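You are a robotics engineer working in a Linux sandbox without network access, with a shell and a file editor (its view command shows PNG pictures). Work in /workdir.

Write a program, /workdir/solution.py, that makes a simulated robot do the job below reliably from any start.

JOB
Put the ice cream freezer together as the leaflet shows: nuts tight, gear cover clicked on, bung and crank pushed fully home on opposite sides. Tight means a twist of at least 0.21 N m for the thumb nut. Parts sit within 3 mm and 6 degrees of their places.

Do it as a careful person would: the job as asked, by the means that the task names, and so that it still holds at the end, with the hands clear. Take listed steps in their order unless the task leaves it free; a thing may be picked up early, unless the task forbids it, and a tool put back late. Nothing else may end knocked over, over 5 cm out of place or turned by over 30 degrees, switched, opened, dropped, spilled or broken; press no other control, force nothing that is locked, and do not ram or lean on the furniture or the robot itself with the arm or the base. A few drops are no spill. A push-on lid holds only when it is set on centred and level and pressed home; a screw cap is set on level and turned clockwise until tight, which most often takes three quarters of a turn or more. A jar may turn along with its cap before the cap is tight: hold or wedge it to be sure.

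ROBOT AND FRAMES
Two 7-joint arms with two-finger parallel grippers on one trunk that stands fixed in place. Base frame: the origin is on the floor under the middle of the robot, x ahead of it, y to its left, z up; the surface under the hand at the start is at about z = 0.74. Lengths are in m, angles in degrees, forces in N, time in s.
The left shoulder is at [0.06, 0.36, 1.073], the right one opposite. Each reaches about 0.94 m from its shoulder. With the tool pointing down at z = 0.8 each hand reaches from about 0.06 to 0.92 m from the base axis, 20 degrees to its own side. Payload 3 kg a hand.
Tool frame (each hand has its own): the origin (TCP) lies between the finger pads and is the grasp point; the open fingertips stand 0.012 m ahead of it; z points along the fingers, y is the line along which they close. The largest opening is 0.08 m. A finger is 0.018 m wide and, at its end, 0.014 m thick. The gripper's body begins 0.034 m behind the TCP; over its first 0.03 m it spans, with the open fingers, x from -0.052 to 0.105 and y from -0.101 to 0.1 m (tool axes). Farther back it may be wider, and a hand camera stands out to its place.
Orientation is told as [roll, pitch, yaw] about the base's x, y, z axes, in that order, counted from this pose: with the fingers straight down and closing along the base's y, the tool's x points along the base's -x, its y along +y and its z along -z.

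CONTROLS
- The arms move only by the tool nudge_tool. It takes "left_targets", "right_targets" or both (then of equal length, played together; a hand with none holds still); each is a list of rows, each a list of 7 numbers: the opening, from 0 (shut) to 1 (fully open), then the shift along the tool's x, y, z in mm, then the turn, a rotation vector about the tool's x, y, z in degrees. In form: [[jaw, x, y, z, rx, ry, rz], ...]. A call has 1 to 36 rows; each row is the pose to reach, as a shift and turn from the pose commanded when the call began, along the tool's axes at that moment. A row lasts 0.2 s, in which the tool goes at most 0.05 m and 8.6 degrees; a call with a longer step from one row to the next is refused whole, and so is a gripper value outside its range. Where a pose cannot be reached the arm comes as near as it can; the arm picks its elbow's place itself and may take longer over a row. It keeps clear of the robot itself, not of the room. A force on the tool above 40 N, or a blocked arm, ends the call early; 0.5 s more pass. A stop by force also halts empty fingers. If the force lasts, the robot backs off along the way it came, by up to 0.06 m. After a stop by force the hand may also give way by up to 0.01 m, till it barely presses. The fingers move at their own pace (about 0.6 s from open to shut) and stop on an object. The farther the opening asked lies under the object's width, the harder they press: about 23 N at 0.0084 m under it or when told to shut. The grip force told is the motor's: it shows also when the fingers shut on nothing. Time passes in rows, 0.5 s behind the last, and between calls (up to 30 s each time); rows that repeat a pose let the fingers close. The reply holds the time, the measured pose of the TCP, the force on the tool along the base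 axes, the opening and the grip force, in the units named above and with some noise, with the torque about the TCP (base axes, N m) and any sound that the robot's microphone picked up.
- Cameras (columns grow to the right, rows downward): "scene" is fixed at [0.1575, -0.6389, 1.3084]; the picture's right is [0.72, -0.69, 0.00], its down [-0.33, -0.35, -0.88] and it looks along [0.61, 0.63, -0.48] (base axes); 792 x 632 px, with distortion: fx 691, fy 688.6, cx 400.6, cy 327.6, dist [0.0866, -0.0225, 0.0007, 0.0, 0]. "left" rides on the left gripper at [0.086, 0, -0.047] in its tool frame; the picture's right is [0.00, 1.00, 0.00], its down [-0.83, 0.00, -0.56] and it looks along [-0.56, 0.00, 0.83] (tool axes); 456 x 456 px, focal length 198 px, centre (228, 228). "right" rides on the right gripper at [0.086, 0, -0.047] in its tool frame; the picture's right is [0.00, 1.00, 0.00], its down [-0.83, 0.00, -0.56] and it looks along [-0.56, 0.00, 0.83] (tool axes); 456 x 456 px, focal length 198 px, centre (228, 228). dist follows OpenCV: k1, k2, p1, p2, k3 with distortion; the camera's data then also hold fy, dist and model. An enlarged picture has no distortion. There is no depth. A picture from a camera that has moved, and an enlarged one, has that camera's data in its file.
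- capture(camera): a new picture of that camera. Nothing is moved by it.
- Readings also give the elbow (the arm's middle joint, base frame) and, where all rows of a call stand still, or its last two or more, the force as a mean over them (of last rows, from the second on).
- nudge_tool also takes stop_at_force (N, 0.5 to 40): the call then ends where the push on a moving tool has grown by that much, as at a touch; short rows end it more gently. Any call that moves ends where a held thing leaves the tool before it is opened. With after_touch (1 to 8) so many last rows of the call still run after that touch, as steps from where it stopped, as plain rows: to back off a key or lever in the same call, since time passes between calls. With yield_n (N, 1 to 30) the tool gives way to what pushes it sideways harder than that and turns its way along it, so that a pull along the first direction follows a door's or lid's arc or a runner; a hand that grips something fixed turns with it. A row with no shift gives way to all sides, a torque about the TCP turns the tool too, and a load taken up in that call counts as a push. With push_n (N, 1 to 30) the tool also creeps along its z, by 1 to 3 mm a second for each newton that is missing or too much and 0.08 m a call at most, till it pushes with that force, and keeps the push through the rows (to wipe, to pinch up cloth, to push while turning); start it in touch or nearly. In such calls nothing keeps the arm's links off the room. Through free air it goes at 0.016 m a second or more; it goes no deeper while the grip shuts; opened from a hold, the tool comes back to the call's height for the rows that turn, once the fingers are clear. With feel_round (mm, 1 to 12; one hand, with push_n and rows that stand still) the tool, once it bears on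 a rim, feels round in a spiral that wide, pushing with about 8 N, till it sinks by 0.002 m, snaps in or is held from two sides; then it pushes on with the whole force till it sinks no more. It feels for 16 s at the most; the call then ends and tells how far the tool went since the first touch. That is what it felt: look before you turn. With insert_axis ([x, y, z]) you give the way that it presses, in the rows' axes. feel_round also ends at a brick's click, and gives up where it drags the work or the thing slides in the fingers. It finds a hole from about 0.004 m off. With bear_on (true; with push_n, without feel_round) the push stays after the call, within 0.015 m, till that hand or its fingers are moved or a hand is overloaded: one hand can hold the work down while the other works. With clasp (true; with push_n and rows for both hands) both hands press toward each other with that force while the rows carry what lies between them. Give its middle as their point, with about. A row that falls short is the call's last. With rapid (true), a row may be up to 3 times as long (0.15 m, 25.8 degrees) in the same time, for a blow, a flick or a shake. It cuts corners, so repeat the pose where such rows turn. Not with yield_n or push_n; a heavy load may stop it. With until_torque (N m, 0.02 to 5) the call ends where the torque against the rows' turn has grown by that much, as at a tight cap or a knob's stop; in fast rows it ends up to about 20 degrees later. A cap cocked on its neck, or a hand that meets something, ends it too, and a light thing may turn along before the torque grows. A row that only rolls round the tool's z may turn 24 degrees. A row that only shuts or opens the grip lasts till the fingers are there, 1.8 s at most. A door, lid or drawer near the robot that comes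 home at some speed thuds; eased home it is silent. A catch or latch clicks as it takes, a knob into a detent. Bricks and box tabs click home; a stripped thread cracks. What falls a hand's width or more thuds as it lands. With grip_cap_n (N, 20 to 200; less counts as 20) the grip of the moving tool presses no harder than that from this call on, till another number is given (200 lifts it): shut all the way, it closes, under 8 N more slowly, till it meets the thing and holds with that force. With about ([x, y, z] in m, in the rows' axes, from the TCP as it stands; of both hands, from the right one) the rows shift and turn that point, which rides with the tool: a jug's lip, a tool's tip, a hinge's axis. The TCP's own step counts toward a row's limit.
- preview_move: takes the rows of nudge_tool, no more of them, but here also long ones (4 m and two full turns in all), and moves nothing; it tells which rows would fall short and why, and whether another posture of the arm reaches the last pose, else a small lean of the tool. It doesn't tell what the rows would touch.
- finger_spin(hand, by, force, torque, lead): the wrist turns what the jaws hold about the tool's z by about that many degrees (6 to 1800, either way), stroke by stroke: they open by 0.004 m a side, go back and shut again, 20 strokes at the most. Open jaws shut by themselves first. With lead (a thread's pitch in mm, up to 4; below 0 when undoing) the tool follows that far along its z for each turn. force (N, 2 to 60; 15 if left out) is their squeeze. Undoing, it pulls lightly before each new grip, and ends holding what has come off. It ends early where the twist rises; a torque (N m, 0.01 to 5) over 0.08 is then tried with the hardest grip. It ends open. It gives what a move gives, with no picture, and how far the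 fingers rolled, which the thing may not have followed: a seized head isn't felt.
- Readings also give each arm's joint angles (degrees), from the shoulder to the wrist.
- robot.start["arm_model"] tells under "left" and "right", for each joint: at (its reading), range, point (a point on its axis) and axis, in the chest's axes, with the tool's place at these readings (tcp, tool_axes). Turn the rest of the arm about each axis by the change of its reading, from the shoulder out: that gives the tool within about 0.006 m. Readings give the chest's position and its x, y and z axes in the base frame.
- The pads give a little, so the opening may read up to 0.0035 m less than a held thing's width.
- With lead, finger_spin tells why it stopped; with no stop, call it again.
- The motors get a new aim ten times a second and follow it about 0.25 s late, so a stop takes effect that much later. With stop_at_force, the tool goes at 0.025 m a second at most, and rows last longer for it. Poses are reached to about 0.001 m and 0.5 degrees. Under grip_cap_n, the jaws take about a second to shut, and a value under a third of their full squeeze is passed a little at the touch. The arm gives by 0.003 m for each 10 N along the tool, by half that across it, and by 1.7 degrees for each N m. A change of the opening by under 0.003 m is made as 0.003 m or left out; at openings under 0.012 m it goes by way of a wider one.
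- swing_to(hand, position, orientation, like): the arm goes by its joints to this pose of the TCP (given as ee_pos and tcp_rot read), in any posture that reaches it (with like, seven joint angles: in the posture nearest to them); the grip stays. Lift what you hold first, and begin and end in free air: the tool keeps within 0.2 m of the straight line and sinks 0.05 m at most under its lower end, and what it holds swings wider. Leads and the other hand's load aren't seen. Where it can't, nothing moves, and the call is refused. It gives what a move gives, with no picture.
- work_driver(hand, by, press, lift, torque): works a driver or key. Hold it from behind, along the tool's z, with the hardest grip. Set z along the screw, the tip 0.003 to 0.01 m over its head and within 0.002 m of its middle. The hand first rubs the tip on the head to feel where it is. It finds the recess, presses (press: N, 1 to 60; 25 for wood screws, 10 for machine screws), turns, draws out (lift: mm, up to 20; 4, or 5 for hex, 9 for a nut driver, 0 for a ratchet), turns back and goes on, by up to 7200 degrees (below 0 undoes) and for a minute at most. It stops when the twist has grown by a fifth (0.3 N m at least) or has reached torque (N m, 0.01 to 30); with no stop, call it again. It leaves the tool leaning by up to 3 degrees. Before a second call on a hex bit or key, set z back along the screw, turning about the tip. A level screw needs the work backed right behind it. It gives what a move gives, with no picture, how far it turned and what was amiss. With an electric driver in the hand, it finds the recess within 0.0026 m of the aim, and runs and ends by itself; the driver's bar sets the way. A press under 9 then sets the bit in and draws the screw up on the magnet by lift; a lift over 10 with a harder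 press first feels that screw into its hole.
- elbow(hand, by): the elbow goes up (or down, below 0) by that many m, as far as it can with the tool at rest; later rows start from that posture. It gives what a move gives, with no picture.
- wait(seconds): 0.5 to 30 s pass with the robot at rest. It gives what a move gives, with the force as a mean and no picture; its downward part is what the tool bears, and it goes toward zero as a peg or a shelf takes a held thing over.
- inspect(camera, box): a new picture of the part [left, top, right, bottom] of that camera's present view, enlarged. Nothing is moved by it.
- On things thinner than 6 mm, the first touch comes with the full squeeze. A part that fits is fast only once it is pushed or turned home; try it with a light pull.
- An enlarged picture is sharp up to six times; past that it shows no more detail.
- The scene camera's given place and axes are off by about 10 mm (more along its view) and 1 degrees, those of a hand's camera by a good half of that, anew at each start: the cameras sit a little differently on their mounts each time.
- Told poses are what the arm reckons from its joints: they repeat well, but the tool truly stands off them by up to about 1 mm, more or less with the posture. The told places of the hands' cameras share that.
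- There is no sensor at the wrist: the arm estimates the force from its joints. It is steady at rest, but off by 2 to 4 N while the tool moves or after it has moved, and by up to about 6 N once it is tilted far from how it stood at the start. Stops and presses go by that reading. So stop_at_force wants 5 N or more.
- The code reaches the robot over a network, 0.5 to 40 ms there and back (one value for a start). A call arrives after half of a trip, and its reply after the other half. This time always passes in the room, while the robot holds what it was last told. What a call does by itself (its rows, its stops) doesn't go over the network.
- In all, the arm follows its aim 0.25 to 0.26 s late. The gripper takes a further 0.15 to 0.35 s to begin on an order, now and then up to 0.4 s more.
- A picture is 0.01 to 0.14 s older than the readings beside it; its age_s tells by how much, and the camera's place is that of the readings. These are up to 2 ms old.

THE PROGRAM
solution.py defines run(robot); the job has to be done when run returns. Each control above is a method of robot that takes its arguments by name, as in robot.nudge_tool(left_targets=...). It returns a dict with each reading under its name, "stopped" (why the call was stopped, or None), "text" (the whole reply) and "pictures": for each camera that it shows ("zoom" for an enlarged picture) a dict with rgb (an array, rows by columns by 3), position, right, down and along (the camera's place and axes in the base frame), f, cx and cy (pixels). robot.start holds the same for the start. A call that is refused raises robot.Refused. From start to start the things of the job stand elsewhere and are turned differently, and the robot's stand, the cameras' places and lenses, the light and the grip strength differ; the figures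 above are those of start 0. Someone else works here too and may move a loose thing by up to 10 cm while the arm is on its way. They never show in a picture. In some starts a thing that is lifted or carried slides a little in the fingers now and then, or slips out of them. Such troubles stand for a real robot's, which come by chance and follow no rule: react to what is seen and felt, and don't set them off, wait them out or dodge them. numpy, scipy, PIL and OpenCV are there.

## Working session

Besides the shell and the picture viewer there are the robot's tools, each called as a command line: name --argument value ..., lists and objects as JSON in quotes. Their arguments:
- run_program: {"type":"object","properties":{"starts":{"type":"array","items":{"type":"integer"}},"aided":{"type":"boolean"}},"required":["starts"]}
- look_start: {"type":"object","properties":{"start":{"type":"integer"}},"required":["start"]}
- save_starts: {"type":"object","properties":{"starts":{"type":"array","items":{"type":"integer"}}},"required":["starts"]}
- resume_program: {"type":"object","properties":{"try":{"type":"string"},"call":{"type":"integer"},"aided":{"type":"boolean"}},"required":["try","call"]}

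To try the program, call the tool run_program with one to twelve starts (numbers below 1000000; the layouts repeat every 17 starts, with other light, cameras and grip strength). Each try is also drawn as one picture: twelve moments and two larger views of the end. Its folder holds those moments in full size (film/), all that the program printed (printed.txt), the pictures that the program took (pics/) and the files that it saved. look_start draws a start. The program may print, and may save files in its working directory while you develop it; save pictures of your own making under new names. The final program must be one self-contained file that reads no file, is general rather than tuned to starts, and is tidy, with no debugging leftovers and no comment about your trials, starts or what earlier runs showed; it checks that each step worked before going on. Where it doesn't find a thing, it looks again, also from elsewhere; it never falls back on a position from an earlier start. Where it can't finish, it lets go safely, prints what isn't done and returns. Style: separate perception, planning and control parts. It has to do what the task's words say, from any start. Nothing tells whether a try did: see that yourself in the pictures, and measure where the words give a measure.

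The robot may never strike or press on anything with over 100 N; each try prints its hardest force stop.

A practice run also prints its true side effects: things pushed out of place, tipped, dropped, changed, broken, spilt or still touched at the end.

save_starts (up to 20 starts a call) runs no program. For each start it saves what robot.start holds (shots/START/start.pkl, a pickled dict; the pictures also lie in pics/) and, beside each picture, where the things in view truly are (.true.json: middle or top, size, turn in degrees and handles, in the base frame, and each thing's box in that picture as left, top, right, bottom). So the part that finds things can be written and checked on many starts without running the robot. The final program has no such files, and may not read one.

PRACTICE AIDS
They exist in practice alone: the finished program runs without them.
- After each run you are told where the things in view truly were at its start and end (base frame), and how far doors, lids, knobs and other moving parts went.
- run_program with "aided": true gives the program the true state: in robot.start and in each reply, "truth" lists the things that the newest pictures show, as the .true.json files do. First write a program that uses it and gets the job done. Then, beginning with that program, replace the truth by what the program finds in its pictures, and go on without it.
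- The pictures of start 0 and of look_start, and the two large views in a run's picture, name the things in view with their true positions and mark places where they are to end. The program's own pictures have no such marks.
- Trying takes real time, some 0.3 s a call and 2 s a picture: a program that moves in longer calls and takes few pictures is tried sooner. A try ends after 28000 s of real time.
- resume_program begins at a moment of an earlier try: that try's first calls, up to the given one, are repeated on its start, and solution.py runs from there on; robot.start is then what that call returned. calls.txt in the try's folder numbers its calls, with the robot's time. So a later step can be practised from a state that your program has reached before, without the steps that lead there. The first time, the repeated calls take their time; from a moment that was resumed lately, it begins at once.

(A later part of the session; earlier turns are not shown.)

```bash
cd /workdir/dev; cat p6_*.py p7_*.py
```

```text
# ----------------------------------------------------------------------------
# Skills: looking, travelling, picking up and setting down
# ----------------------------------------------------------------------------

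PARKED = {"left": tool_pose((0.42, 0.50, 1.12), -25, 5), "right": tool_pose((0.42, -0.50, 1.12), 25, 5)}
LOOKOUTS = {
    "left": [tool_pose((0.60, 0.42, 1.12)), tool_pose((0.66, 0.30, 1.12), -70), tool_pose((0.66, 0.12, 1.12), 45, 10)],
    "right": [tool_pose((0.62, -0.32, 1.12)), tool_pose((0.66, -0.17, 1.12), 70), tool_pose((0.62, -0.02, 1.12), -45, 10)],
}
TABLE_MIDDLE = np.array([(0.62, -0.1, 0.8), (0.62, 0.26, 0.8), (0.9, -0.1, 0.9), (0.9, 0.26, 0.9)])
HOVER, ABOVE_ALL = 0.07, 1.0


class Worker:
    """The robot's skills with the parts on the table."""

    def __init__(self, robot):
        self.rig, self.scene = Rig(robot), Scene()
        self.hands, self.tub = self.rig.hands, self.scene["tub"]
        self.bracing = None
        self.last_seen, self.picked_from = {}, {}

    def other(self, hand):
        return self.hands["right" if hand.side == "left" else "left"]

    def load_of(self, hand):
        return next((thing for thing in self.scene.known() if thing.carrier is hand), None)

    def surroundings(self, but=(), hand=None):
        """The parts, but these and what they carry; with a hand, the other hand too."""
        solids = [(thing.shape, thing.pose) for thing in self.scene.known(but) if thing.carrier not in but]
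        if hand:
            solids.append((hand_shape(round(self.other(hand).gap, 3)), self.other(hand).pose))
        return Surroundings(solids)

    # Travelling

    def travel(self, hand, goal):
        load = self.load_of(hand)
        around = self.surroundings([load] if load else [], hand)
        legs = plan_route(hand.side, hand.pose, goal, max(hand.gap, hand.opening), load, around)
        if legs is None:
            raise Trouble(f"no clear way for the {hand.side} hand")
        if hand.follow([tool for leg in legs for tool in leg[:-1:2] + leg[-1:]]):
            raise Trouble(f"the {hand.side} hand was stopped on its way")

    def park(self, hand):
        if hand is not self.bracing and apart(hand.pose, PARKED[hand.side])[0] > 0.02:
            self.travel(hand, PARKED[hand.side])

    def reach(self, tools, opening, sides=SIDES):
        """Brings a free hand to the handiest of these tool poses; gives that hand."""
        around, options = self.surroundings(), []
        for hand, tool in itertools.product((self.hands[side] for side in sides), tools):
            distance, angle = apart(hand.pose, tool)
            options.append((tool_cost(hand.side, [tool], opening, around) + 3 * distance + angle / 100, hand, tool))
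        cost, hand, tool = min(options, key=lambda option: option[0])
        if not np.isfinite(cost):
            raise Trouble("no hand has room at the tub")
        self.park(self.other(hand))
        hand.opening = opening
        self.travel(hand, tool)
        return hand

    # Looking

    def look(self, hand, *subjects):
        """One picture for each subject: the whole view for None, else enlarged round these points."""
        stance, views = self.rig.stance(hand.side), []
        camera = hand.pose @ CAMERA @ twist(self.scene.mounts[hand.side])
        for points in subjects:
            box = None if points is None else box_round(apply(inverse(camera), points))
            if points is None or box is not None:
                views.append(self.scene.view(self.rig.picture(hand.side, box), stance))
        return views

    def survey(self):
        """Finds the parts and calibrates both cameras on them."""
        scene, wide, close = self.scene, [], []
        for side, hand in self.hands.items():
            self.park(self.other(hand))
            for lookout in LOOKOUTS[side]:
                self.travel(hand, lookout)
                views = self.look(hand, None, TABLE_MIDDLE)
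                wide.append(views[0])
                close += views[1:]
        if not scene.find_tub(wide):
            raise Trouble("the tub was not found")
        for thing in scene.things.values():
            if not thing.known:
                self.find(thing, wide)
        scene.calibrate([thing for thing in scene.known() if thing.carrier is None], wide + close)

    def find(self, thing, views):
        if thing.name != "dasher":
            return self.scene.find(thing, views)
        block = self.scene["block"]
        if not (block.known and self.scene.confirm(block, views)):
            self.scene.find(block, views)
        return self.scene.find_dasher(views)

    def lose(self, thing):
        """Forgets where a part is; gives the trouble that this means."""
        self.last_seen[thing] = thing.position
        thing.put(None)
        return Trouble(f"the {thing.name} is not where it should be")

    def search(self, thing):
        """Looks for a part from one lookout after the other."""
        near, views = self.last_seen.get(thing, TABLE_MIDDLE.mean(0)), []
        for side in SIDES if near[1] > 0 else SIDES[::-1]:
            hand = self.hands[side]
            self.park(self.other(hand))
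            for lookout in sorted(LOOKOUTS[side], key=lambda tool: np.linalg.norm(tool[:2, 3] - near[:2])):
                self.travel(hand, lookout)
                views += self.look(hand, None)
                if len(views) > 1 and self.find(thing, views):
                    return
        raise Trouble(f"the {thing.name} was not found")

    # Picking up and setting down

    def grip(self, hand, thing, grasp):
        self.park(self.other(hand))
        hand.opening = grasp.opening
        self.travel(hand, moved(thing.pose @ grasp.tool, HOVER * Z))
        views = self.look(hand, thing.outline)
        if not (self.scene.track_fitted if thing.carrier is self.tub else self.scene.confirm)(thing, views):
            raise self.lose(thing)
        goal = thing.pose @ grasp.tool
        hand.move(moved(goal, 0.035 * Z))
        stopped = hand.move(moved(goal, 0.008 * Z), stop_at_force=10) or hand.move(goal, stop_at_force=10)
        if stopped or not hand.take_hold(grasp.width):
            self.let_go(hand, grasp.opening)
            raise self.lose(thing)
        if thing.carrier is not self.tub:
            self.picked_from[thing] = thing.pose, thing.carrier
        seen = inverse(hand.pose) @ thing.pose
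        thing.put(hand.pose @ shift(y=-apply(seen, grasp.tool[:3, 3])[1]) @ seen, hand)

    def let_go(self, hand, opening, carrier=None, way=Z, distance=0.06):
        if load := self.load_of(hand):
            load.put(load.pose, carrier)
        hand.set_jaws(opening)
        hand.shift_by(way * 0.015, step=0.008)
        hand.shift_by(way * (distance - 0.015))

    def check_load(self, hand, views=None):
        thing = self.load_of(hand)
        if not self.scene.track_load(thing, views or self.look(hand, thing.outline)):
            raise Trouble(f"the {thing.name} does not sit well in the hand")

    def pick_up(self, thing, choice):
        hand = self.hands[choice.side]
        self.grip(hand, thing, choice.grasp)
        hand.shift_by(0.01 * Z, step=0.005)
        hand.shift_by(0.02 * Z, step=0.01)
        self.check_load(hand)
        return hand

    def set_down(self, hand, where, carrier=None):
        thing = self.load_of(hand)
        self.travel(hand, moved(where @ inverse(thing.local), 0.025 * Z))
        hand.move(moved(where @ inverse(thing.local), -0.5 * MM * Z), stop_at_force=8)
        self.let_go(hand, hand.gap + 0.02)
        thing.put(where, carrier)
        if not self.scene.confirm(thing, self.look(hand, thing.outline)):
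            raise self.lose(thing)

    def slide_tub(self, goal):
        """Slides and turns the tub, held by its rim or by a lug."""
        tub = self.tub

        def cost(side, grasp):
            tools = [where @ grasp.tool for where in [tub.pose] + sweep(tub.pose, goal, 0.04, 20)]
            if np.ptp([Posture.of(side, tool).roll for tool in tools]) > 200:
                return np.inf
            return (grasp.cost + 60 * drag_twist(tub.pose, goal, grasp.tool)
                    + tool_cost(side, tools[:1], grasp.opening, own) + tool_cost(side, tools, grasp.opening, around))

        for _ in range(4):
            distance, angle = apart(tub.pose, goal)
            if distance < 0.015 and angle < 7:
                return
            around = self.surroundings([tub])
            own = Surroundings([(lugs_shape() if piece is tub else piece.shape, piece.pose) for piece in self.scene.pieces(tub)])
            options = [(cost(side, grasp), side, grasp) for side in SIDES for grasp in grasps_for(tub)]
            least, side, grasp = min(options, key=lambda option: option[0])
            if not np.isfinite(least):
                break
            hand = self.hands[side]
            self.grip(hand, tub, grasp)
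            hold = inverse(tub.local)
            hand.follow([moved(where @ hold, 2 * MM * Z) for where in sweep(tub.pose, goal, 0.008, 3)] + [goal @ hold])
            self.let_go(hand, grasp.opening, distance=0.1)
            tub.put(tub.lying(*tub.position[:2], tub.yaw))
            if not self.scene.confirm(tub, self.look(hand, None), 0.028, 12):
                raise self.lose(tub)
        raise Trouble("the tub could not be brought within reach")

    # Getting out of trouble

    def recover(self):
        """Frees both hands and takes them up: a load goes back to where it was picked up."""
        self.rig.act("wait", seconds=1)
        self.bracing = None
        for hand in self.hands.values():
            load = self.load_of(hand)
            if load and (hand.slipped or load is self.tub):
                self.lose(load)
            if not self.load_of(hand):
                hand.set_jaws(min(max(hand.opening, hand.gap + 0.012), FULL_GAP))
                if hand.pose[2, 3] < ABOVE_ALL - 0.01:
                    self.travel(hand, lifted(hand.side, hand.pose, ABOVE_ALL))
        for hand in self.hands.values():
            if load := self.load_of(hand):
                self.park(self.other(hand))
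                self.set_down(hand, *self.picked_from[load])

    def persist(self, task, *arguments, tries=8):
        """Does the task; after a trouble it frees the hands and starts the task again."""
        for remaining in reversed(range(tries)):
            try:
                if remaining < tries - 1:
                    self.recover()
                return task(*arguments)
            except Trouble:
                if not remaining:
                    raise

    def withdraw(self):
        """Lets go of everything, without dropping it, and takes the hands away."""
        with contextlib.suppress(Trouble):
            self.persist(self.recover, tries=2)
        for hand in self.hands.values():
            with contextlib.suppress(Trouble):
                if self.load_of(hand):
                    hand.move(moved(hand.pose, (TABLE - hand.pose[2, 3]) * Z), stop_at_force=8)
                    self.let_go(hand, min(hand.gap + 0.02, FULL_GAP))
                self.park(hand)


# ----------------------------------------------------------------------------
# The job, step by step as the leaflet shows it
# ----------------------------------------------------------------------------

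BUNG_STATION = flat(0.708, 0.085, TABLE, -68)
BUILD_STATION = flat(0.672, 0.052, TABLE, -135)
FRAME_SEAT = 178.0
NUT_PITCH, NUT_OPENING, NUT_STROKE = 1.0 * MM, 0.036, 300.0
TIGHT = 0.25


@dataclass
class Brace:
    """Poses on the tub in which the open fingers of one hand take up a sideways push."""

    side: str
    tools: list
    opening: float


@dataclass
class Place:
    """Where a part goes, in the tub's frame, and how it gets there.

    It is lined up with its guide at the given distances from its seat, has surely gone in once it
    is nearer than engaged, and is let go no nearer than release.
    """

    position: tuple
    guide: str
    distances: tuple
    engaged: float
    release: float = -3 * MM
    way: np.ndarray = field(default_factory=lambda: -Z)
    station: np.ndarray = field(default_factory=lambda: BUILD_STATION)
    brace: Brace = None

    @property
    def pose(self):
        return pose(np.array(self.position) * MM)

    @property
    def sides(self):
        return [side for side in SIDES if not self.brace or side != self.brace.side]


AT_WALL = Brace("right", [tool_pose((0.096, 0, 0.155), 0, tilt) for tilt in (10, 0, -8)], 0.06)
AT_HUB = Brace("left", [tool_pose((-0.046, 0, 0.195), 0, tilt) for tilt in (-12, -20)], 0.03)
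PLACES = {
    "bung": Place((-SPOUT_END, 0, SPOUT_HEIGHT - 10), "tub", (0.035, 0.023), 0.012,
                  way=X, station=BUNG_STATION, brace=AT_WALL),
    "can": Place((0, 0, 14), "tub", (0.17,), 0.005),
    "dasher": Place((0, 0, 18), "can", (0.16,), 0.004),
    "lid": Place((0, 0, 146), "dasher", (0.076,), 0.008, 0.004),
    "frame": Place((0, 0, FRAME_SEAT), "tub", (0.045, 0.026), 0.004),
    "first nut": Place((0, STUD_SPAN, FRAME_SEAT + FRAME_PLATE), "first stud", (0.034, 0.02), 0.008),
    "second nut": Place((0, -STUD_SPAN, FRAME_SEAT + FRAME_PLATE), "second stud", (0.034, 0.02), 0.008),
    "gear": Place((0, 0, FRAME_SEAT + FRAME_PLATE), "dasher", (0.034,), 0.005, 0.001),
    "cover": Place((0, 0, FRAME_SEAT + 17), "frame", (0.03,), 0.006),
    "crank": Place((SOCKET_END, 0, FRAME_SEAT + SOCKET_HEIGHT), "frame", (0.056, 0.044), 0.026, 0.016,
                   way=-X, brace=AT_HUB),
}
ORDER = list(PLACES)


def turns_of(thing):
    """The turns about its axis that leave the part as it was."""
    return [turn(Z, angle) for angle in np.arange(0, 360, thing.period or 15)]


class Fitting:
    """Plans how a part gets from the table to its seat."""

    def __init__(self, thing, seat, surroundings):
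        place = PLACES[thing.name]
        back = -seat[:3, :3] @ place.way
        grasps = [grasp for grasp in grasps_for(thing) if not grasp.makeshift]
        self.planner = GraspPlanner(grasps, surroundings, place.sides)
        self.goals = [moved(seat, back * max(place.release + 2 * MM, 0)) @ spin for spin in turns_of(thing)]
        self.approach = back * place.distances[0]

    def choose(self, start):
        return self.planner.choose(start, self.goals, self.approach)


class Assembly(Worker):
    """Puts the freezer together."""

    def __init__(self, robot):
        super().__init__(robot)
        self.to_do = list(ORDER)

    def build(self):
        self.persist(self.survey, tries=3)
        first, second = self.scene["first nut"], self.scene["second nut"]
        if first.known and second.known and first.position[1] > second.position[1]:
            first.local, second.local = second.local, first.local
        while self.to_do:
            self.persist(self.fit, self.scene[self.to_do[0]])
            self.to_do.pop(0)

    def fit(self, thing):
        place = PLACES[thing.name]
        self.find_lost()
        choice = None if self.engaged(thing) else self.plan(thing)
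        if place.brace:
            self.brace(place)
        if choice:
            self.insert(thing, choice)
        self.secure(thing)
        if place.brace:
            self.stop_bracing(place)
        self.verify(thing)

    # Where the parts belong

    def seat_of(self, thing):
        """The part's pose once it is fitted, as its guide stands."""
        place = PLACES[thing.name]
        guide, seat = self.scene[place.guide], self.tub.pose @ place.pose
        if guide.kind == "stud":
            return moved(seat, (guide.position - seat[:3, 3]) * (1, 1, 0))
        if guide is self.tub:
            return seat
        spin = heading(guide.local) if guide.period else 0
        return self.tub.pose @ flat(*guide.local[:2, 3], 0, spin) @ place.pose

    def way_in(self, thing):
        return self.tub.pose[:3, :3] @ PLACES[thing.name].way

    def short(self, thing):
        """How far the part is from its seat, along its way in."""
        return float((self.seat_of(thing)[:3, 3] - thing.position) @ self.way_in(thing))

    def engaged(self, thing):
        return thing.carrier is self.tub and self.short(thing) < PLACES[thing.name].engaged

    # Getting ready

    def find_lost(self):
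        for thing in self.scene.things.values():
            if not thing.known and not self.fell_into_place(thing):
                self.search(thing)

    def fell_into_place(self, thing):
        if thing.name != self.to_do[0] or thing not in self.last_seen:
            return False
        seat = self.seat_of(thing)
        if np.linalg.norm(np.cross(self.last_seen[thing] - seat[:3, 3], self.way_in(thing))) > 0.04:
            return False
        thing.put(seat, self.tub)
        if not self.review(thing):
            thing.put(None)
        return thing.known

    def foresee(self, thing):
        """The part's fitting as it will be in its turn, with the tub at its station."""
        place, solids = PLACES[thing.name], []
        for other in self.scene.known([thing]):
            if other.name in ORDER[:ORDER.index(thing.name)]:
                solids.append((other.shape, place.station @ PLACES[other.name].pose))
            elif self.tub in (other, other.carrier):
                solids.append((other.shape, place.station @ inverse(self.tub.pose) @ other.pose))
            else:
                solids.append((other.shape, other.pose))
        return Fitting(thing, place.station @ place.pose, Surroundings(solids))

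    def tub_track(self, radius):
        """Points on the table that the tub's foot will pass within this radius of its middle."""
        stations = [self.tub.pose] + [PLACES[name].station for name in self.to_do[:2]]
        way = [self.tub.pose] + [where for a, b in zip(stations, stations[1:]) for where in sweep(a, b, 0.02, 180)]
        circle = np.array([turn(Z, angle)[:3, 0] for angle in range(0, 360, 6)])
        return np.vstack([where[:3, 3] + share * radius * circle for where in way for share in (0.3, 0.65, 1)])

    def loose(self):
        """The parts that still lie on the table."""
        return [self.scene[name] for name in self.to_do if self.scene[name].known and self.scene[name].carrier is None]

    def set_aside(self, thing):
        """Moves a part to a free place from which it can be fitted in its turn; tells whether that was possible."""
        fitting, planner = self.foresee(thing), GraspPlanner(grasps_for(thing), self.surroundings([thing]))
        if thing.name == "dasher" or not planner.choose(thing.pose, [thing.pose]):
            return False
        others = [apply(other.pose, other.shape.skin(6 * MM)[0]) for other in self.scene.known([thing])]
        options = []
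        for place in free_places(thing, np.vstack(others + [self.tub_track(0.12)]))[:240:3]:
            goals = [thing.lying(*place, thing.yaw + angle) for angle in range(0, 360, 30)]
            for group in ([goal] for goal in goals) if thing.period else [goals]:
                if (later := fitting.choose(group[0])) and (now := planner.choose(thing.pose, group)):
                    options.append((later.cost + now.cost + 8 * np.linalg.norm(place - thing.spot[:2]), now))
            if len(options) > (24 if thing.period else 8):
                break
        if options:
            choice = min(options, key=lambda option: option[0])[1]
            self.set_down(self.pick_up(thing, choice), choice.goal)
        return bool(options)

    def make_room(self, thing):
        """Moves a neighbour that keeps the hands from the part."""
        neighbours = sorted(self.loose(), key=lambda other: np.linalg.norm(other.spot - thing.spot))
        for other in neighbours + [self.tub]:
            planner = GraspPlanner(grasps_for(thing), self.surroundings([thing, other]))
            if other is thing or not planner.choose(thing.pose, [thing.pose]):
                continue
            if other is self.tub:
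                self.slide_tub(moved(other.pose, 0.06 * unit((other.position - thing.spot) * (1, 1, 0))))
                return
            if self.set_aside(other):
                return
        raise Trouble(f"no grasp serves for the {thing.name}")

    def bring_tub(self, station):
        """Clears the tub's way and its station, and slides it there."""
        track = cKDTree(self.tub_track(0.09)[:, :2])
        for thing in self.loose():
            if track.query(thing.outline[:, :2])[0].min() < 0.008:
                self.set_aside(thing)
        for thing in self.loose():
            if not self.foresee(thing).choose(thing.pose):
                self.set_aside(thing)
        self.slide_tub(station)

    def plan(self, thing):
        """The hand and the grasp for fitting the part, after moving what has to be moved."""
        station = PLACES[thing.name].station
        distance, angle = apart(self.tub.pose, station)
        if distance > 0.03 or angle > 15:
            self.bring_tub(station)
        if thing.name == "gear" and not self.review(self.scene["dasher"], along=False):
            raise Trouble("the dasher's tip does not show")
        for remedy in range(4):
            if choice := Fitting(thing, self.seat_of(thing), self.surroundings([thing])).choose(thing.pose):
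                return choice
            if remedy and not self.set_aside(thing):
                self.make_room(thing)
            self.bring_tub(station)
        raise Trouble(f"no grasp serves for the {thing.name}")

    # Putting in

    def see_tub(self, views):
        if not self.scene.track_tub(views):
            raise self.lose(self.tub)

    def brace(self, place):
        """Sets open fingers against the far side, so that the tub cannot slide away under a push."""
        brace, tub = place.brace, self.tub
        tools = [tub.pose @ moved(tool @ turn(Z, flip), 6 * MM * place.way) for tool in brace.tools for flip in (180, 0)]
        around = self.surroundings()
        hold = inverse(tub.pose) @ min(tools, key=lambda tool: tool_cost(brace.side, [tool], brace.opening, around))
        hand = self.reach([moved(tub.pose @ hold, 0.05 * Z)], brace.opening, [brace.side])
        self.see_tub(self.look(hand, tub.outline))
        if hand.move(tub.pose @ hold, stop_at_force=10):
            raise Trouble("the bracing hand met something")
        hand.move(tub.pose @ moved(hold, -9 * MM * place.way), step=0.002, stop_at_force=6)
        self.bracing = hand

    def stop_bracing(self, place):
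        hand, self.bracing = self.bracing, None
        hand.shift_by(8 * MM * self.tub.pose[:3, :3] @ place.way)
        hand.shift_by(0.07 * Z)

    def sight(self, hand, thing):
        """Measures the tub, the part's guide and the part in the hand in the same pictures."""
        guide, way = self.scene[PLACES[thing.name].guide], self.way_in(thing)
        ahead = thing.outline + way * min(self.short(thing), 0.04)
        views = self.look(hand, self.tub.outline, np.vstack([thing.outline, ahead]))
        self.check_load(hand, views)
        self.see_tub(views)
        if guide is not self.tub:
            self.scene.track_fitted(guide, views)

    def insert(self, thing, choice):
        place = PLACES[thing.name]
        spin = pose(axes=(inverse(self.seat_of(thing)) @ choice.goal)[:3, :3])
        hand = self.pick_up(thing, choice)

        def short_by(distance):
            return moved(self.seat_of(thing) @ spin, -distance * self.way_in(thing)) @ inverse(thing.local)

        self.travel(hand, short_by(place.distances[0]))
        for _ in range(3):
            for distance in place.distances:
                hand.move(short_by(distance), step=0.006)
                self.sight(hand, thing)
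                hand.move(short_by(distance), step=0.006)
            if not (distance > 0.05 and hand.move(short_by(0.025), step=0.008, stop_at_force=10)):
                hand.move(short_by(place.release), step=1.5 * MM, stop_at_force=14 if place.brace else 8)
            if self.short(thing) > place.engaged:
                hand.feel_for_hole(self.way_in(thing))
                hand.move(short_by(place.release), step=1.5 * MM, stop_at_force=14 if place.brace else 8)
            if self.short(thing) < place.engaged:
                away = {"bung": -self.way_in(thing), "crank": -hand.pose[:3, 2]}.get(thing.name, Z)
                self.let_go(hand, choice.grasp.width + 0.014, self.tub, away, 0.04)
                return
            hand.shift_by((self.short(thing) - place.distances[0]) * self.way_in(thing), step=0.006)
        raise Trouble(f"the {thing.name} does not go in")

    # Making fast

    def secure(self, thing):
        if thing.kind == "nut":
            self.tighten(thing)
        elif thing.kind == "lid":
            self.press_home(thing, (0, 0, 28), [0], 0.016)
        elif thing.kind == "cover":
            self.press_home(thing, (0, 0, 41.5), [0, -15], 0.0)
        elif thing.kind == "bung":
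            self.press_home(thing, (-18, 0, 10), [38], 0.0)
        elif thing.kind == "crank":
            self.press_home(thing, (26, 0, 0), [8], 0.0)

    def press_home(self, thing, point, pitches, gap):
        """Pushes the part along its way in with the fingertips, at this point of it (mm)."""
        place, way, point = PLACES[thing.name], self.way_in(thing), apply(thing.pose, np.array(point) * MM)
        yaws = [heading(pose(axes=np.c_[-way, Y, Z]))] if place.brace else range(0, 360, 15)
        tools = [tool_pose(point - 0.024 * way, yaw, pitch) @ turn(Z, flip) for yaw in yaws for pitch in pitches for flip in (0, 180)]
        hand = self.reach(tools, gap + 0.014, place.sides)
        hand.set_jaws(gap)
        pressed = hand.press(point, way, 32)
        hand.set_jaws(0.04)
        thing.put(moved(thing.pose, self.short(thing) * way), self.tub)
        if not pressed:
            raise Trouble(f"the {thing.name} could not be pressed home")

    def see_nut(self, hand, nut):
        if not self.scene.track_fitted(nut, self.look(hand, nut.outline), -Z):
            raise self.lose(nut)
        return nut.position

    def tighten(self, nut):
        """Turns the nut down its stud, stroke by stroke, till the fingers feel it hold."""
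        hand = self.reach([tool_pose(nut.position + 0.04 * Z, yaw) for yaw in range(0, 360, 15)], NUT_OPENING)
        hand.roll(30 - hand.wound, NUT_OPENING)
        seen = self.see_nut(hand, nut)
        hand.roll(-180, NUT_OPENING)
        middle = (seen + self.see_nut(hand, nut)) / 2
        if hand.move(pose(middle + 0.0125 * Z, upright(hand.pose)[:3, :3]), step=0.004, stop_at_force=10):
            raise Trouble(f"the hand met the {nut.name}")
        for _ in range(12):
            hand.roll(-NUT_STROKE / 2 - hand.wound, NUT_OPENING)
            hand.roll(15, 0.0)
            if hand.gap < 0.02:
                raise self.lose(nut)
            if hand.roll(NUT_STROKE - 15, 0.0, lead=NUT_PITCH, until_torque=TIGHT + 0.03) and self.holds_fast(hand):
                nut.put(moved(nut.pose, -self.short(nut) * Z), self.tub)
                self.let_go(hand, 0.04)
                return
        raise Trouble(f"the {nut.name} does not get tight")

    @staticmethod
    def holds_fast(hand):
        """Turns on slowly; tells whether the twist rose to that of a tight nut."""
        if hand.wound > NUT_STROKE / 2 - 65:
            hand.roll(-90, NUT_OPENING)
        twists = []
        for _ in range(9):
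            hand.roll(7, 0.0, step=3.5)
            twists.append(hand.twist)
        return sorted(twists)[-2] > TIGHT

    # Checking

    def review(self, thing, along=True):
        """Looks at a part on the tub with an empty hand; tells whether it shows there."""
        top = np.r_[thing.position[:2], thing.outline[:, 2].max()]
        tools = [aimed_at(top, distance, yaw, pitch) for distance in (0.17, 0.23) for yaw in range(0, 360, 15) for pitch in (0, -20)]
        back = inverse(self.tub.pose)
        tools = [tool for tool in tools if not self.tub.shape.hides(apply(back, [top]), (back @ tool @ CAMERA)[:3, 3]).any()]
        hand = self.reach(tools, 0.06)
        views = self.look(hand, self.tub.outline, thing.outline[thing.outline[:, 2] > top[2] - 0.05])
        self.see_tub(views)
        return self.scene.track_fitted(thing, views, self.way_in(thing) if along else None)

    def verify(self, thing):
        if not self.review(thing):
            raise self.lose(thing)
        if self.short(thing) > 2 * MM:
            raise Trouble(f"the {thing.name} is not home")


def run(robot):
    job = Assembly(robot)
    try:
        job.build()
    except Trouble as trouble:
        print(f"Stopped: {trouble}. Not done: {', '.join(job.to_do)}.")
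    else:
        print("The freezer is put together.")
    finally:
        job.withdraw()
```

```bash
cd /workdir/dev; cat harness.py mock.py build.py x.py lg.sh off.py vm.py t7.py t8.py; ls ../runs
```

```text
# ---- development harness (not part of the final program) ----
import pickle, time, base64, traceback, re
class Tap:
    def __init__(s, robot, n0): s.r=robot; s.n=n0; s.start=robot.start; s.Refused=robot.Refused; s.truth={}; s.log=open('log.txt','w'); s.clock=0
    def __getattr__(s, name):
        def f(**k):
            t=time.time()
            try: r=getattr(s.r,name)(**k)
            finally: s.n+=1
            s.clock=r.get('clock',s.clock)
            for x in r.get('truth') or []: s.truth[x['name']+(str(sum('nut' in y['name'] and y['centre'][1]>x['centre'][1] for y in r['truth'])) if 'nut' in x['name'] else '')]=x
            if name not in('inspect','capture','preview_move'):
                h=k.get('hand') or ('left' if 'left_targets' in k else 'right'); rows=k.get(h+'_targets',[])
                rest=' | '.join(l for l in r['text'].split('\n') if l and not l.startswith(('left_','right_','chest','clock','left joints allow','right joints allow','stopped')))
                print(s.n,name,h,len(rows),np.round(rows[-1],1).tolist() if rows else '',{a:b for a,b in k.items() if 'targets' not in a},'->',r[h+'_ee_pos'],r[h+'_tcp_rot'],'F',r[h+'_contact_force'],'gap',r[h+'_finger_gap'],round(r[h+'_grip_force']),'t',s.clock,(r['stopped'] or '').replace('; the commanded pose is now the measured one','').replace('the force on the tool changed by as much as was asked','FORCE'),rest,(lambda o:('OTHER',r[o+'_ee_pos'],r[o+'_contact_force']) if np.linalg.norm(r[o+'_contact_force'])>6 else '')('left' if h=='right' else 'right'),'%.1fs'%(time.time()-t),file=s.log,flush=True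)
            return r
        return f
JOB=None; SHOTS=[]
def say(*a): print('##',f'[{JOB.rig.robot.n}]',*a,file=JOB.rig.robot.log,flush=True)
def state_of(job):
    sc=job.scene; nm=lambda c: getattr(c,'side',None) or getattr(c,'name',None)
    return dict(things={n:(t.local,nm(t.carrier)) for n,t in sc.things.items()},mounts=sc.mounts,w=sc.mount_weight,tc=sc.table_colours,op={s:h.opening for s,h in job.hands.items()},held={s:h.held_width for s,h in job.hands.items()},
        n=job.rig.robot.n,reading={k:v for k,v in job.rig.reading.items() if k not in('pictures',)},to_do=job.to_do,seen={t.name:p for t,p in job.last_seen.items()},picked={t.name:(p,nm(c)) for t,(p,c) in job.picked_from.items()},bracing=nm(job.bracing))
def checkpoint(name):
    pickle.dump(state_of(JOB),open(f'ck_{name}.pkl','wb')); say('checkpoint',name)
def restore(job,st):
    sc=job.scene; by=lambda c: job.hands.get(c) or sc.things.get(c)
    for n,(l,c) in st['things'].items(): sc[n].local=l; sc[n].carrier=by(c)
    sc.mounts=st['mounts']; sc.mount_weight=st['w']; sc.table_colours=st['tc']
    for s,h in job.hands.items(): h.opening=st['op'][s]; h.held_width=st.get('held',{}).get(s,0)
    job.to_do=list(st.get('to_do',job.to_do)); job.last_seen={sc[n]:p for n,p in st.get('seen',{}).items()}; job.picked_from={sc[n]:(p,by(c)) for n,(p,c) in st.get('picked',{}).items()}; job.bracing=by(st.get('bracing'))
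    if 'left_ee_pos' not in job.rig.reading: job.rig.reading=st['reading']
def fmt(T): return 'None' if T is None else '%s rot %s'%(np.round(T[:3,3]/MM,1),np.round(Rotation.from_matrix(T[:3,:3]).as_euler('xyz',degrees=True),1))
def overlay(sc,view,things,k=1):
    im=cv2.resize(view.rgb,None,fx=k,fy=k,interpolation=cv2.INTER_CUBIC).copy()
    for t in things:
        if not t.known: continue
        w=sc.pose_in(view,t); P=sc.edge_points(view,t,w)[0]
        for u in sc.project(view,apply(w,P)): cv2.circle(im,tuple(int(x) for x in ((u+.5)*k-.5)*16),14*k,(255,0,255),-1,cv2.LINE_AA,4)
    return im
NV=[0]
def dump(views,things,tag):
    for v in views:
        NV[0]+=1; im=overlay(JOB.scene,v,things); cv2.putText(im,f'{NV[0]} {tag}',(3,14),0,.5,(255,255,0),1)
        cv2.imwrite(f'v{NV[0]:03d}.jpg',im[...,::-1],[1,90])
_vi=View.__init__
def _init(s,p,st): _vi(s,p,st); s.picture=p
View.__init__=_init
def wrap_method(cls,name,before=None,after=None):
    raw=cls.__dict__[name]; static=isinstance(raw,staticmethod); f=raw.__func__ if static else raw
    def g(*a,**k):
        if before: before(*a,**k)
        r=f(*a,**k)
        if after: after(r,*a,**k)
        return r
    setattr(cls,name,staticmethod(g) if static else g)
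LAST=[None]
wrap_method(Scene,'agreement',after=lambda r,*a:LAST.__setitem__(0,r))
def _shown(r,s,thing,views):
    print('#  agree',thing.name,np.round(LAST[0],2),'' if r else 'NO',getattr(thing.carrier,'side',None) or getattr(thing.carrier,'name',''),fmt(thing.local),'v%d'%(NV[0]+1),file=JOB.rig.robot.log,flush=True); dump(views[-3:],[thing],thing.name)
wrap_method(Scene,'shows',after=_shown)
def _found(r,s,thing,views):
    say('find',thing.name,len(views),fmt(thing.local),np.round(s.agreement(thing,views),2) if r else '')
    if JOB.last_seen: dump(views[-2:],[thing],'find '+thing.name)
wrap_method(Scene,'find',after=_found)
def truth(*names):
    for k,t in JOB.rig.robot.truth.items():
        if any(n in k for n in names): say('TRUTH',k,t['centre'],t['yaw'],t['tilt'],t['foot_top_z'])
def _trouble(s,*a):
    Exception.__init__(s,*a); say('TROUBLE',*a,[f'{f.name}' for f in traceback.extract_stack()[:-1] if f.name not in('g','<module>','run','experiment','build','persist')][-5:]); print(JOB.rig.robot.n,JOB.to_do[:1],*a)
Trouble.__init__=_trouble
wrap_method(Assembly,'fit',before=lambda s,t:(checkpoint(t.name.replace(' ','')+'_%d'%s.rig.robot.n)),after=lambda r,s,t:(say('DONE',t.name,fmt(t.local),'short %.1f'%(s.short(t)/MM),'clicks',s.rig.clicks),truth('tub',t.kind)))
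wrap_method(Worker,'recover',before=lambda s:checkpoint('recover_%d'%s.rig.robot.n))
wrap_method(Worker,'grip',before=lambda s,h,t,g:say('grip',t.name,h.side,fmt(t.pose@g.tool)))
wrap_method(Worker,'set_down',before=lambda s,h,w,c=None:say('set_down',s.load_of(h).name,fmt(w)))
wrap_method(Worker,'let_go',before=lambda s,h,o,c=None,*a,**k:c and say('release',s.load_of(h).name,fmt(inverse(s.seat_of(s.load_of(h)))@s.load_of(h).pose)))
wrap_method(Hand,'feel_for_hole',before=lambda h,w:say('FEEL',JOB.load_of(h).name,fmt(inverse(JOB.seat_of(JOB.load_of(h)))@JOB.load_of(h).pose)))
TW=[]
_tw=Hand.twist.fget
Hand.twist=property(lambda h:(TW.append(_tw(h)),TW[-1])[1])
wrap_method(Assembly,'holds_fast',after=lambda r,h:(say('twists',np.round(TW,2),r),TW.clear()))
def run(robot):
    global JOB
    np.set_printoptions(suppress=True,linewidth=200)
    st=pickle.loads(base64.b64decode(STATE)) if STATE else None
    JOB=Assembly(Tap(robot,st['n'] if st else 0)); t=time.time()
    if st:
        restore(JOB,st); d=[np.linalg.norm(np.subtract(JOB.rig.reading[h+'_ee_pos'],st['reading'][h+'_ee_pos'])) for h in SIDES]
        say('replay off by',np.round(np.array(d)/MM,1))
        if max(d)>.006: print('DIVERGED'); return
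    try: experiment(JOB); print('ALL DONE')
    except Exception as e: print('STOP',JOB.rig.robot.n,repr(e),[f'{f.name}:{f.lineno}' for f in traceback.extract_tb(e.__traceback__)][2:]); say(traceback.format_exc())
    finally:
        if not JOB.to_do or st is None: JOB.withdraw()
    say('real s',round(time.time()-t))
def go_on(j,tries=8):
    while j.to_do:
        j.persist(j.fit,j.scene[j.to_do[0]],tries=tries); j.to_do.pop(0)
# kinematic dry run: perfect perception, no physics
exec(open('load.py').read())
import json,sys,time,traceback
np.set_printoptions(suppress=True,linewidth=200)
def fmt(T): return '%s rot %s'%(np.round(T[:3,3]/MM).astype(int),np.round(Rotation.from_matrix(T[:3,:3]).as_euler('xyz',degrees=True)).astype(int))
def true_pose(t):
    n=t['name'].split()[-1]; x,y,z=t['centre']
    T=flat(x,y,t['foot_top_z'][0],t['yaw'])
    if n=='frame': T=T@shift(-.035)
    if n=='tub': T=T@shift(-.003)
    if n=='crank': T=flat(x,y,.752,t['yaw'])@turn(X,90)@shift(-.028,0,.036)
    return n,T
def layout(k):
    seen={}
    for f in glob.glob(f'../shots/{k}/pics/000_*.true.json'):
        for t in json.load(open(f))['things']: seen[t['name'],tuple(t['centre'])]=t
    out={}
    for t in sorted(seen.values(),key=lambda t:t['centre'][1]):
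        n,T=true_pose(t)
        if n=='nut': n='second nut' if 'first nut' in out else 'first nut'
        out[n]=T
    if 'block' not in out: out['block']=moved(out['dasher'],-.004*Z)
    return out
class Fake:
    class Refused(Exception): pass
    def __init__(s):
        s.T={'left':tool_pose((.516,.283,1.079)),'right':tool_pose((.66,-.19,1.139))}; s.gap={h:.08 for h in SIDES}; s.n=0; s.rows=0; s.pics=0; s.flags=[]; s.j7={h:0 for h in SIDES}; s.start=s.read()
    def read(s,stop=None):
        r={'stopped':stop,'text':'heard: click'}
        for h in SIDES:
            r[h+'_ee_pos']=s.T[h][:3,3]; r[h+'_tcp_rot']=Rotation.from_matrix((s.T[h]@DOWN)[:3,:3]).as_euler('xyz',degrees=True); r[h+'_finger_gap']=s.gap[h]
            r[h+'_joint angles']=[0]*6+[Posture.of(h,s.T[h]).roll+ROLL_MIDDLE]; r[h+'_wrist_torque']=-.4*s.T[h][:3,2]; r[h+'_contact_force']=np.zeros(3)
        return r
    def wait(s,**k): return s.read()
    def nudge_tool(s,**k):
        s.n+=1; h='left' if 'left_targets' in k else 'right'; rows=np.array(k[h+'_targets']); T0=s.T[h]; prev=T0; s.rows+=len(rows)
        assert 1<=len(rows)<=36,len(rows)
        hand=J.hands[h]; load=J.load_of(hand)
        for row in rows:
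            T=T0@twist(np.r_[row[1:4]*MM,np.radians(row[4:])]); d,a=apart(prev,T); r=rotation_of(inverse(prev)@T)
            assert d<=.05 and (a<=8.6 or (a<=24.001 and abs(r[2])>.99*a and d<.002)),(d,a)
            p=Posture.of(h,T)
            if not p.possible(0): s.flags.append((s.n,h,'posture slack %.0f bend %.0f roll %.0f swivel %.0f'%(p.slack/MM,p.bend,p.roll,p.swivel),where()))
            prev=T
            if load is None or load.name!='tub': pass
            s.T[h]=T
        if 'until_torque' in k: return s.read('torque')
        if k.get('stop_at_force',0)>30: return s.read('force')
        w=rows[-1][0]*.08
        if w<1e-6:
            near=[(apart(s.T[h],t.pose@g.tool)[0],g.width) for t in J.scene.known() if t.kind not in('stud','block') for g in grasps_for(t)] if s.gap[h]>0 and not load else []
            w=s.gap[h] if load else min(near)[1] if near and min(near)[0]<.004 else 0
        s.gap[h]=w
        return s.read()
def where(): return '>'.join(f.name for f in traceback.extract_stack() if f.name in('fit','plan','bring_tub','slide_tub','set_aside','make_room','insert','brace','tighten','press_home','review','grip','park','travel','let_go','set_down','pick_up','recover','search','right','turn_over'))
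LOG=[]
def wrapm(cls,name,f):
    o=getattr(cls,name)
    def g(*a,**k): f(*a,**k); return o(*a,**k)
    setattr(cls,name,g)
wrapm(Worker,'grip',lambda s,h,t,g:LOG.append('%s/%s'%(t.name.replace(' nut',''),h.side[0])))
wrapm(Worker,'set_down',lambda s,h,w,c=None:LOG.append('(down %d,%d)'%tuple(w[:2,3]/MM)))
def _tr(s,*a): Exception.__init__(s,*a); LOG.append('!!%s [%s]'%(a[0],where()))
Trouble.__init__=_tr
def _look(s,h,*a): s.rig.robot.pics+=len(a); return []
Worker.look=_look
Scene.confirm=lambda s,*a,**k:True
Scene.track=lambda s,*a,**k:True
Scene.track_fitted=lambda s,*a,**k:True
Scene.find=lambda s,t,v:(t.put(s.last[t]),True)[1]
def displace(sc,rng,t):
    others=Surroundings([(o.shape,o.pose) for o in sc.known([t]) if o.carrier is not t])
    for _ in range(50):
        a=rng.uniform(0,6.28); w=moved(t.pose,rng.uniform(.04,.1)*np.array([np.cos(a),np.sin(a),0])); o=apply(w,np.vstack(t.shape.hulls()))
        if others.room_for(t.shape,w)>.005 and o[:,0].min()>.53 and o[:,0].max()<.93: t.put(w); return 'moved %s to %s'%(t.name,fmt(w))
def dry(k,seed=0):
    global J
    LOG.clear(); R=Fake(); J=Assembly(R); sc=J.scene; t=time.time(); note=''
    def survey():
        for n,T in layout(k).items():
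            if n in sc.things: sc[n].put(T)
        sc['dasher'].put(sc['dasher'].pose,sc['block'])
        if seed:
            rng=np.random.RandomState(seed*100+k)
            for n in rng.choice([n for n in ORDER if n!='dasher'],2,replace=False): LOG.append(str(displace(sc,rng,sc[n])))
        for h in J.hands.values(): J.park(h)
    J.survey=survey; J.search=lambda t:(_ for _ in ()).throw(RuntimeError('lost '+t.name))
    J.persist=lambda task,*a,tries=0:task(*a)
    try: J.build(); J.withdraw(); res='ok'
    except Exception as e: res='FAIL %r %s'%(e,[f'{f.name}:{f.lineno}' for f in traceback.extract_tb(e.__traceback__)][-4:])
    print(f'layout {k}/{seed}: {res} calls {R.n} rows {R.rows} pics {R.pics} {time.time()-t:.0f}s\n   ',' '.join(LOG))
    seen=set()
    for f in R.flags:
        if f[0] not in seen: seen.add(f[0]); print('    flag',*f)
    sys.stdout.flush()
if __name__=='__main__':
    for a in sys.argv[1:]:
        dry(*map(int,a.split('/')))
import sys,glob,base64,pickle,os
os.chdir(os.path.dirname(os.path.abspath(__file__)))
src=''.join(open(f).read() for f in sorted(glob.glob('p[0-9]_*.py')))
if len(sys.argv)>1:
    st=''
    if len(sys.argv)>2:
        b=open(f'../runs/{sys.argv[2]}/ck_{sys.argv[3]}.pkl','rb').read(); d=pickle.loads(b); d['n']+=int(sys.argv[4]) if len(sys.argv)>4 else 0; b=pickle.dumps(d); st=base64.b64encode(b).decode(); print('resume',sys.argv[2],'call',pickle.loads(b)['n'])
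    src+=open('harness.py').read()+f'\nSTATE={st!r}\n'+open(sys.argv[1]).read()
compile(src,'s','exec'); open('../solution.py','w').write(src)
def experiment(j):
    j.build()
#!/bin/bash
# lg.sh RUN from to : compact log
awk -v a=${2:-0} -v b=${3:-99999} '{ if ($1 ~ /^[0-9]+$/) n=$1; if (n>=a && n<=b) print }' ../runs/$1/log.txt | sed -e 's/nudge_tool //; s/, / /g; s/  */ /g; s/ [0-9.]*s$//; s/{} //; s/|* *hardest press.*//; s/; the commanded pose now lies on the row.s line as far along as the tool got//' | cut -c1-${4:-260}
exec(open('load.py').read())
import pickle,time
np.set_printoptions(suppress=True,linewidth=200)
def fmt(T): return '%s rot %s'%(np.round(T[:3,3]/MM,1),np.round(Rotation.from_matrix(T[:3,:3]).as_euler('xyz',degrees=True),1))
class R:
    Refused=Exception
def job_from(path):
    st=pickle.load(open(path,'rb')); r=R(); r.start=dict(st['reading'])
    job=(globals().get('Assembly') or Worker)(r); sc=job.scene
    for n,(l,c) in st['things'].items(): sc[n].local=l; sc[n].carrier=job.hands.get(c) or sc.things.get(c)
    sc.mounts=st['mounts']; sc.mount_weight=st['w']; sc.table_colours=st['tc']
    for s,h in job.hands.items(): h.opening=st['op'][s]
    return job
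import sys,glob
from mont import mont
from PIL import Image
d='../runs/'+sys.argv[1]; fs=sorted(glob.glob(d+'/v*.jpg'))
if len(sys.argv)>2:
    idx=[int(x) for x in sys.argv[2].split(',')] if ',' in sys.argv[2] else range(*map(int,sys.argv[2].split(':')))
    fs=[d+'/v%03d.jpg'%i for i in idx if d+'/v%03d.jpg'%i in fs]
c=int(sys.argv[3]) if len(sys.argv)>3 else 4
mont([Image.open(f) for f in fs],'/tmp/a.png',min(c,len(fs)),int(sys.argv[4]) if len(sys.argv)>4 else 400); print(len(fs))
import mock,sys; from mock import *
def why(side,tool,gap,S):
    p=Posture.of(side,tool); hand=hand_shape(round(gap,3))
    return '%s slack %.0f sw %.0f bend %.0f roll %.0f room %.1f hand %.1f'%(fmt(tool),p.slack/MM,p.swivel,p.bend,p.roll,S.room_for_arm(side,tool,gap)/MM,S.room_for(hand,tool)/MM)
o=mock.plan_route
def pr(side,start,goal,gap,load,S):
    r=o(side,start,goal,gap,load,S)
    if r is None:
        print('start',why(side,start,gap,S)); print('goal',why(side,goal,gap,S))
        for c in list(route_corners(side,start,goal))[::3]:
            T=[t for a,b in zip(c,c[1:]) for t in way_between(side,a,b)]; P=[Posture.of(side,t) for t in T]
            print(len(c),round(c[1][2,3],2),'slack %.0f bend %.0f roll %.0f sw %.0f room %.0f'%(min(p.slack for p in P)/MM,min(p.bend for p in P),max(abs(p.roll) for p in P),max(abs(p.swivel) for p in P),min(S.room_for_arm(side,t,gap) for t in T)/MM))
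    return r
mock.plan_route=pr
for a in sys.argv[1:]:
    dry(int(a)); J=mock.J; t=J.scene[J.to_do[0]]; S=J.surroundings([t])
    if t.name in('bung','dasher'):
        for g in grasps_for(t): print(why('left',t.pose@g.tool,g.opening,S))
exec(open('off.py').read())
import glob
for f in sorted(glob.glob('../runs/031_start42/ck_*.pkl')+glob.glob('../runs/031_start38/ck_recover*.pkl'))[::2]:
    r=pickle.load(open(f,'rb'))['reading']
    for h in SIDES:
        T=tool_pose(r[h+'_ee_pos'],*r[h+'_tcp_rot'][::-1]); p=Posture.of(h,T)
        if abs(T[1,3])<.45: print(f[-22:],h,fmt(T),'elbow',np.round(np.array(r[h+'_elbow'])/MM),'err',np.round((p.elbow-r[h+'_elbow'])/MM),r[h+'_joint angles'],'%.0f %.0f'%(p.swivel,p.bend))
s=pickle.load(open('../shots/0/start.pkl','rb')); print(s['arm_model'])
001_start0
003_start0
004_start0
005_start0
006_start0
007_start0
007_start1
007_start11
007_start12
007_start13
007_start14
007_start15
007_start2
007_start20
007_start4
007_start6
007_start9
008_start0
009_start0
010_start0
011_start0
012_start0
013_start0
014_start0
015_start0
016_start0
017_start0
018_start0
019_start0
020_start0
021_start1
021_start2
022_start1
023_start1
024_start1
025_start1
026_start1
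027_start1
028_start1
029_start1
030_start1
031_start37
031_start38
031_start39
031_start42
```

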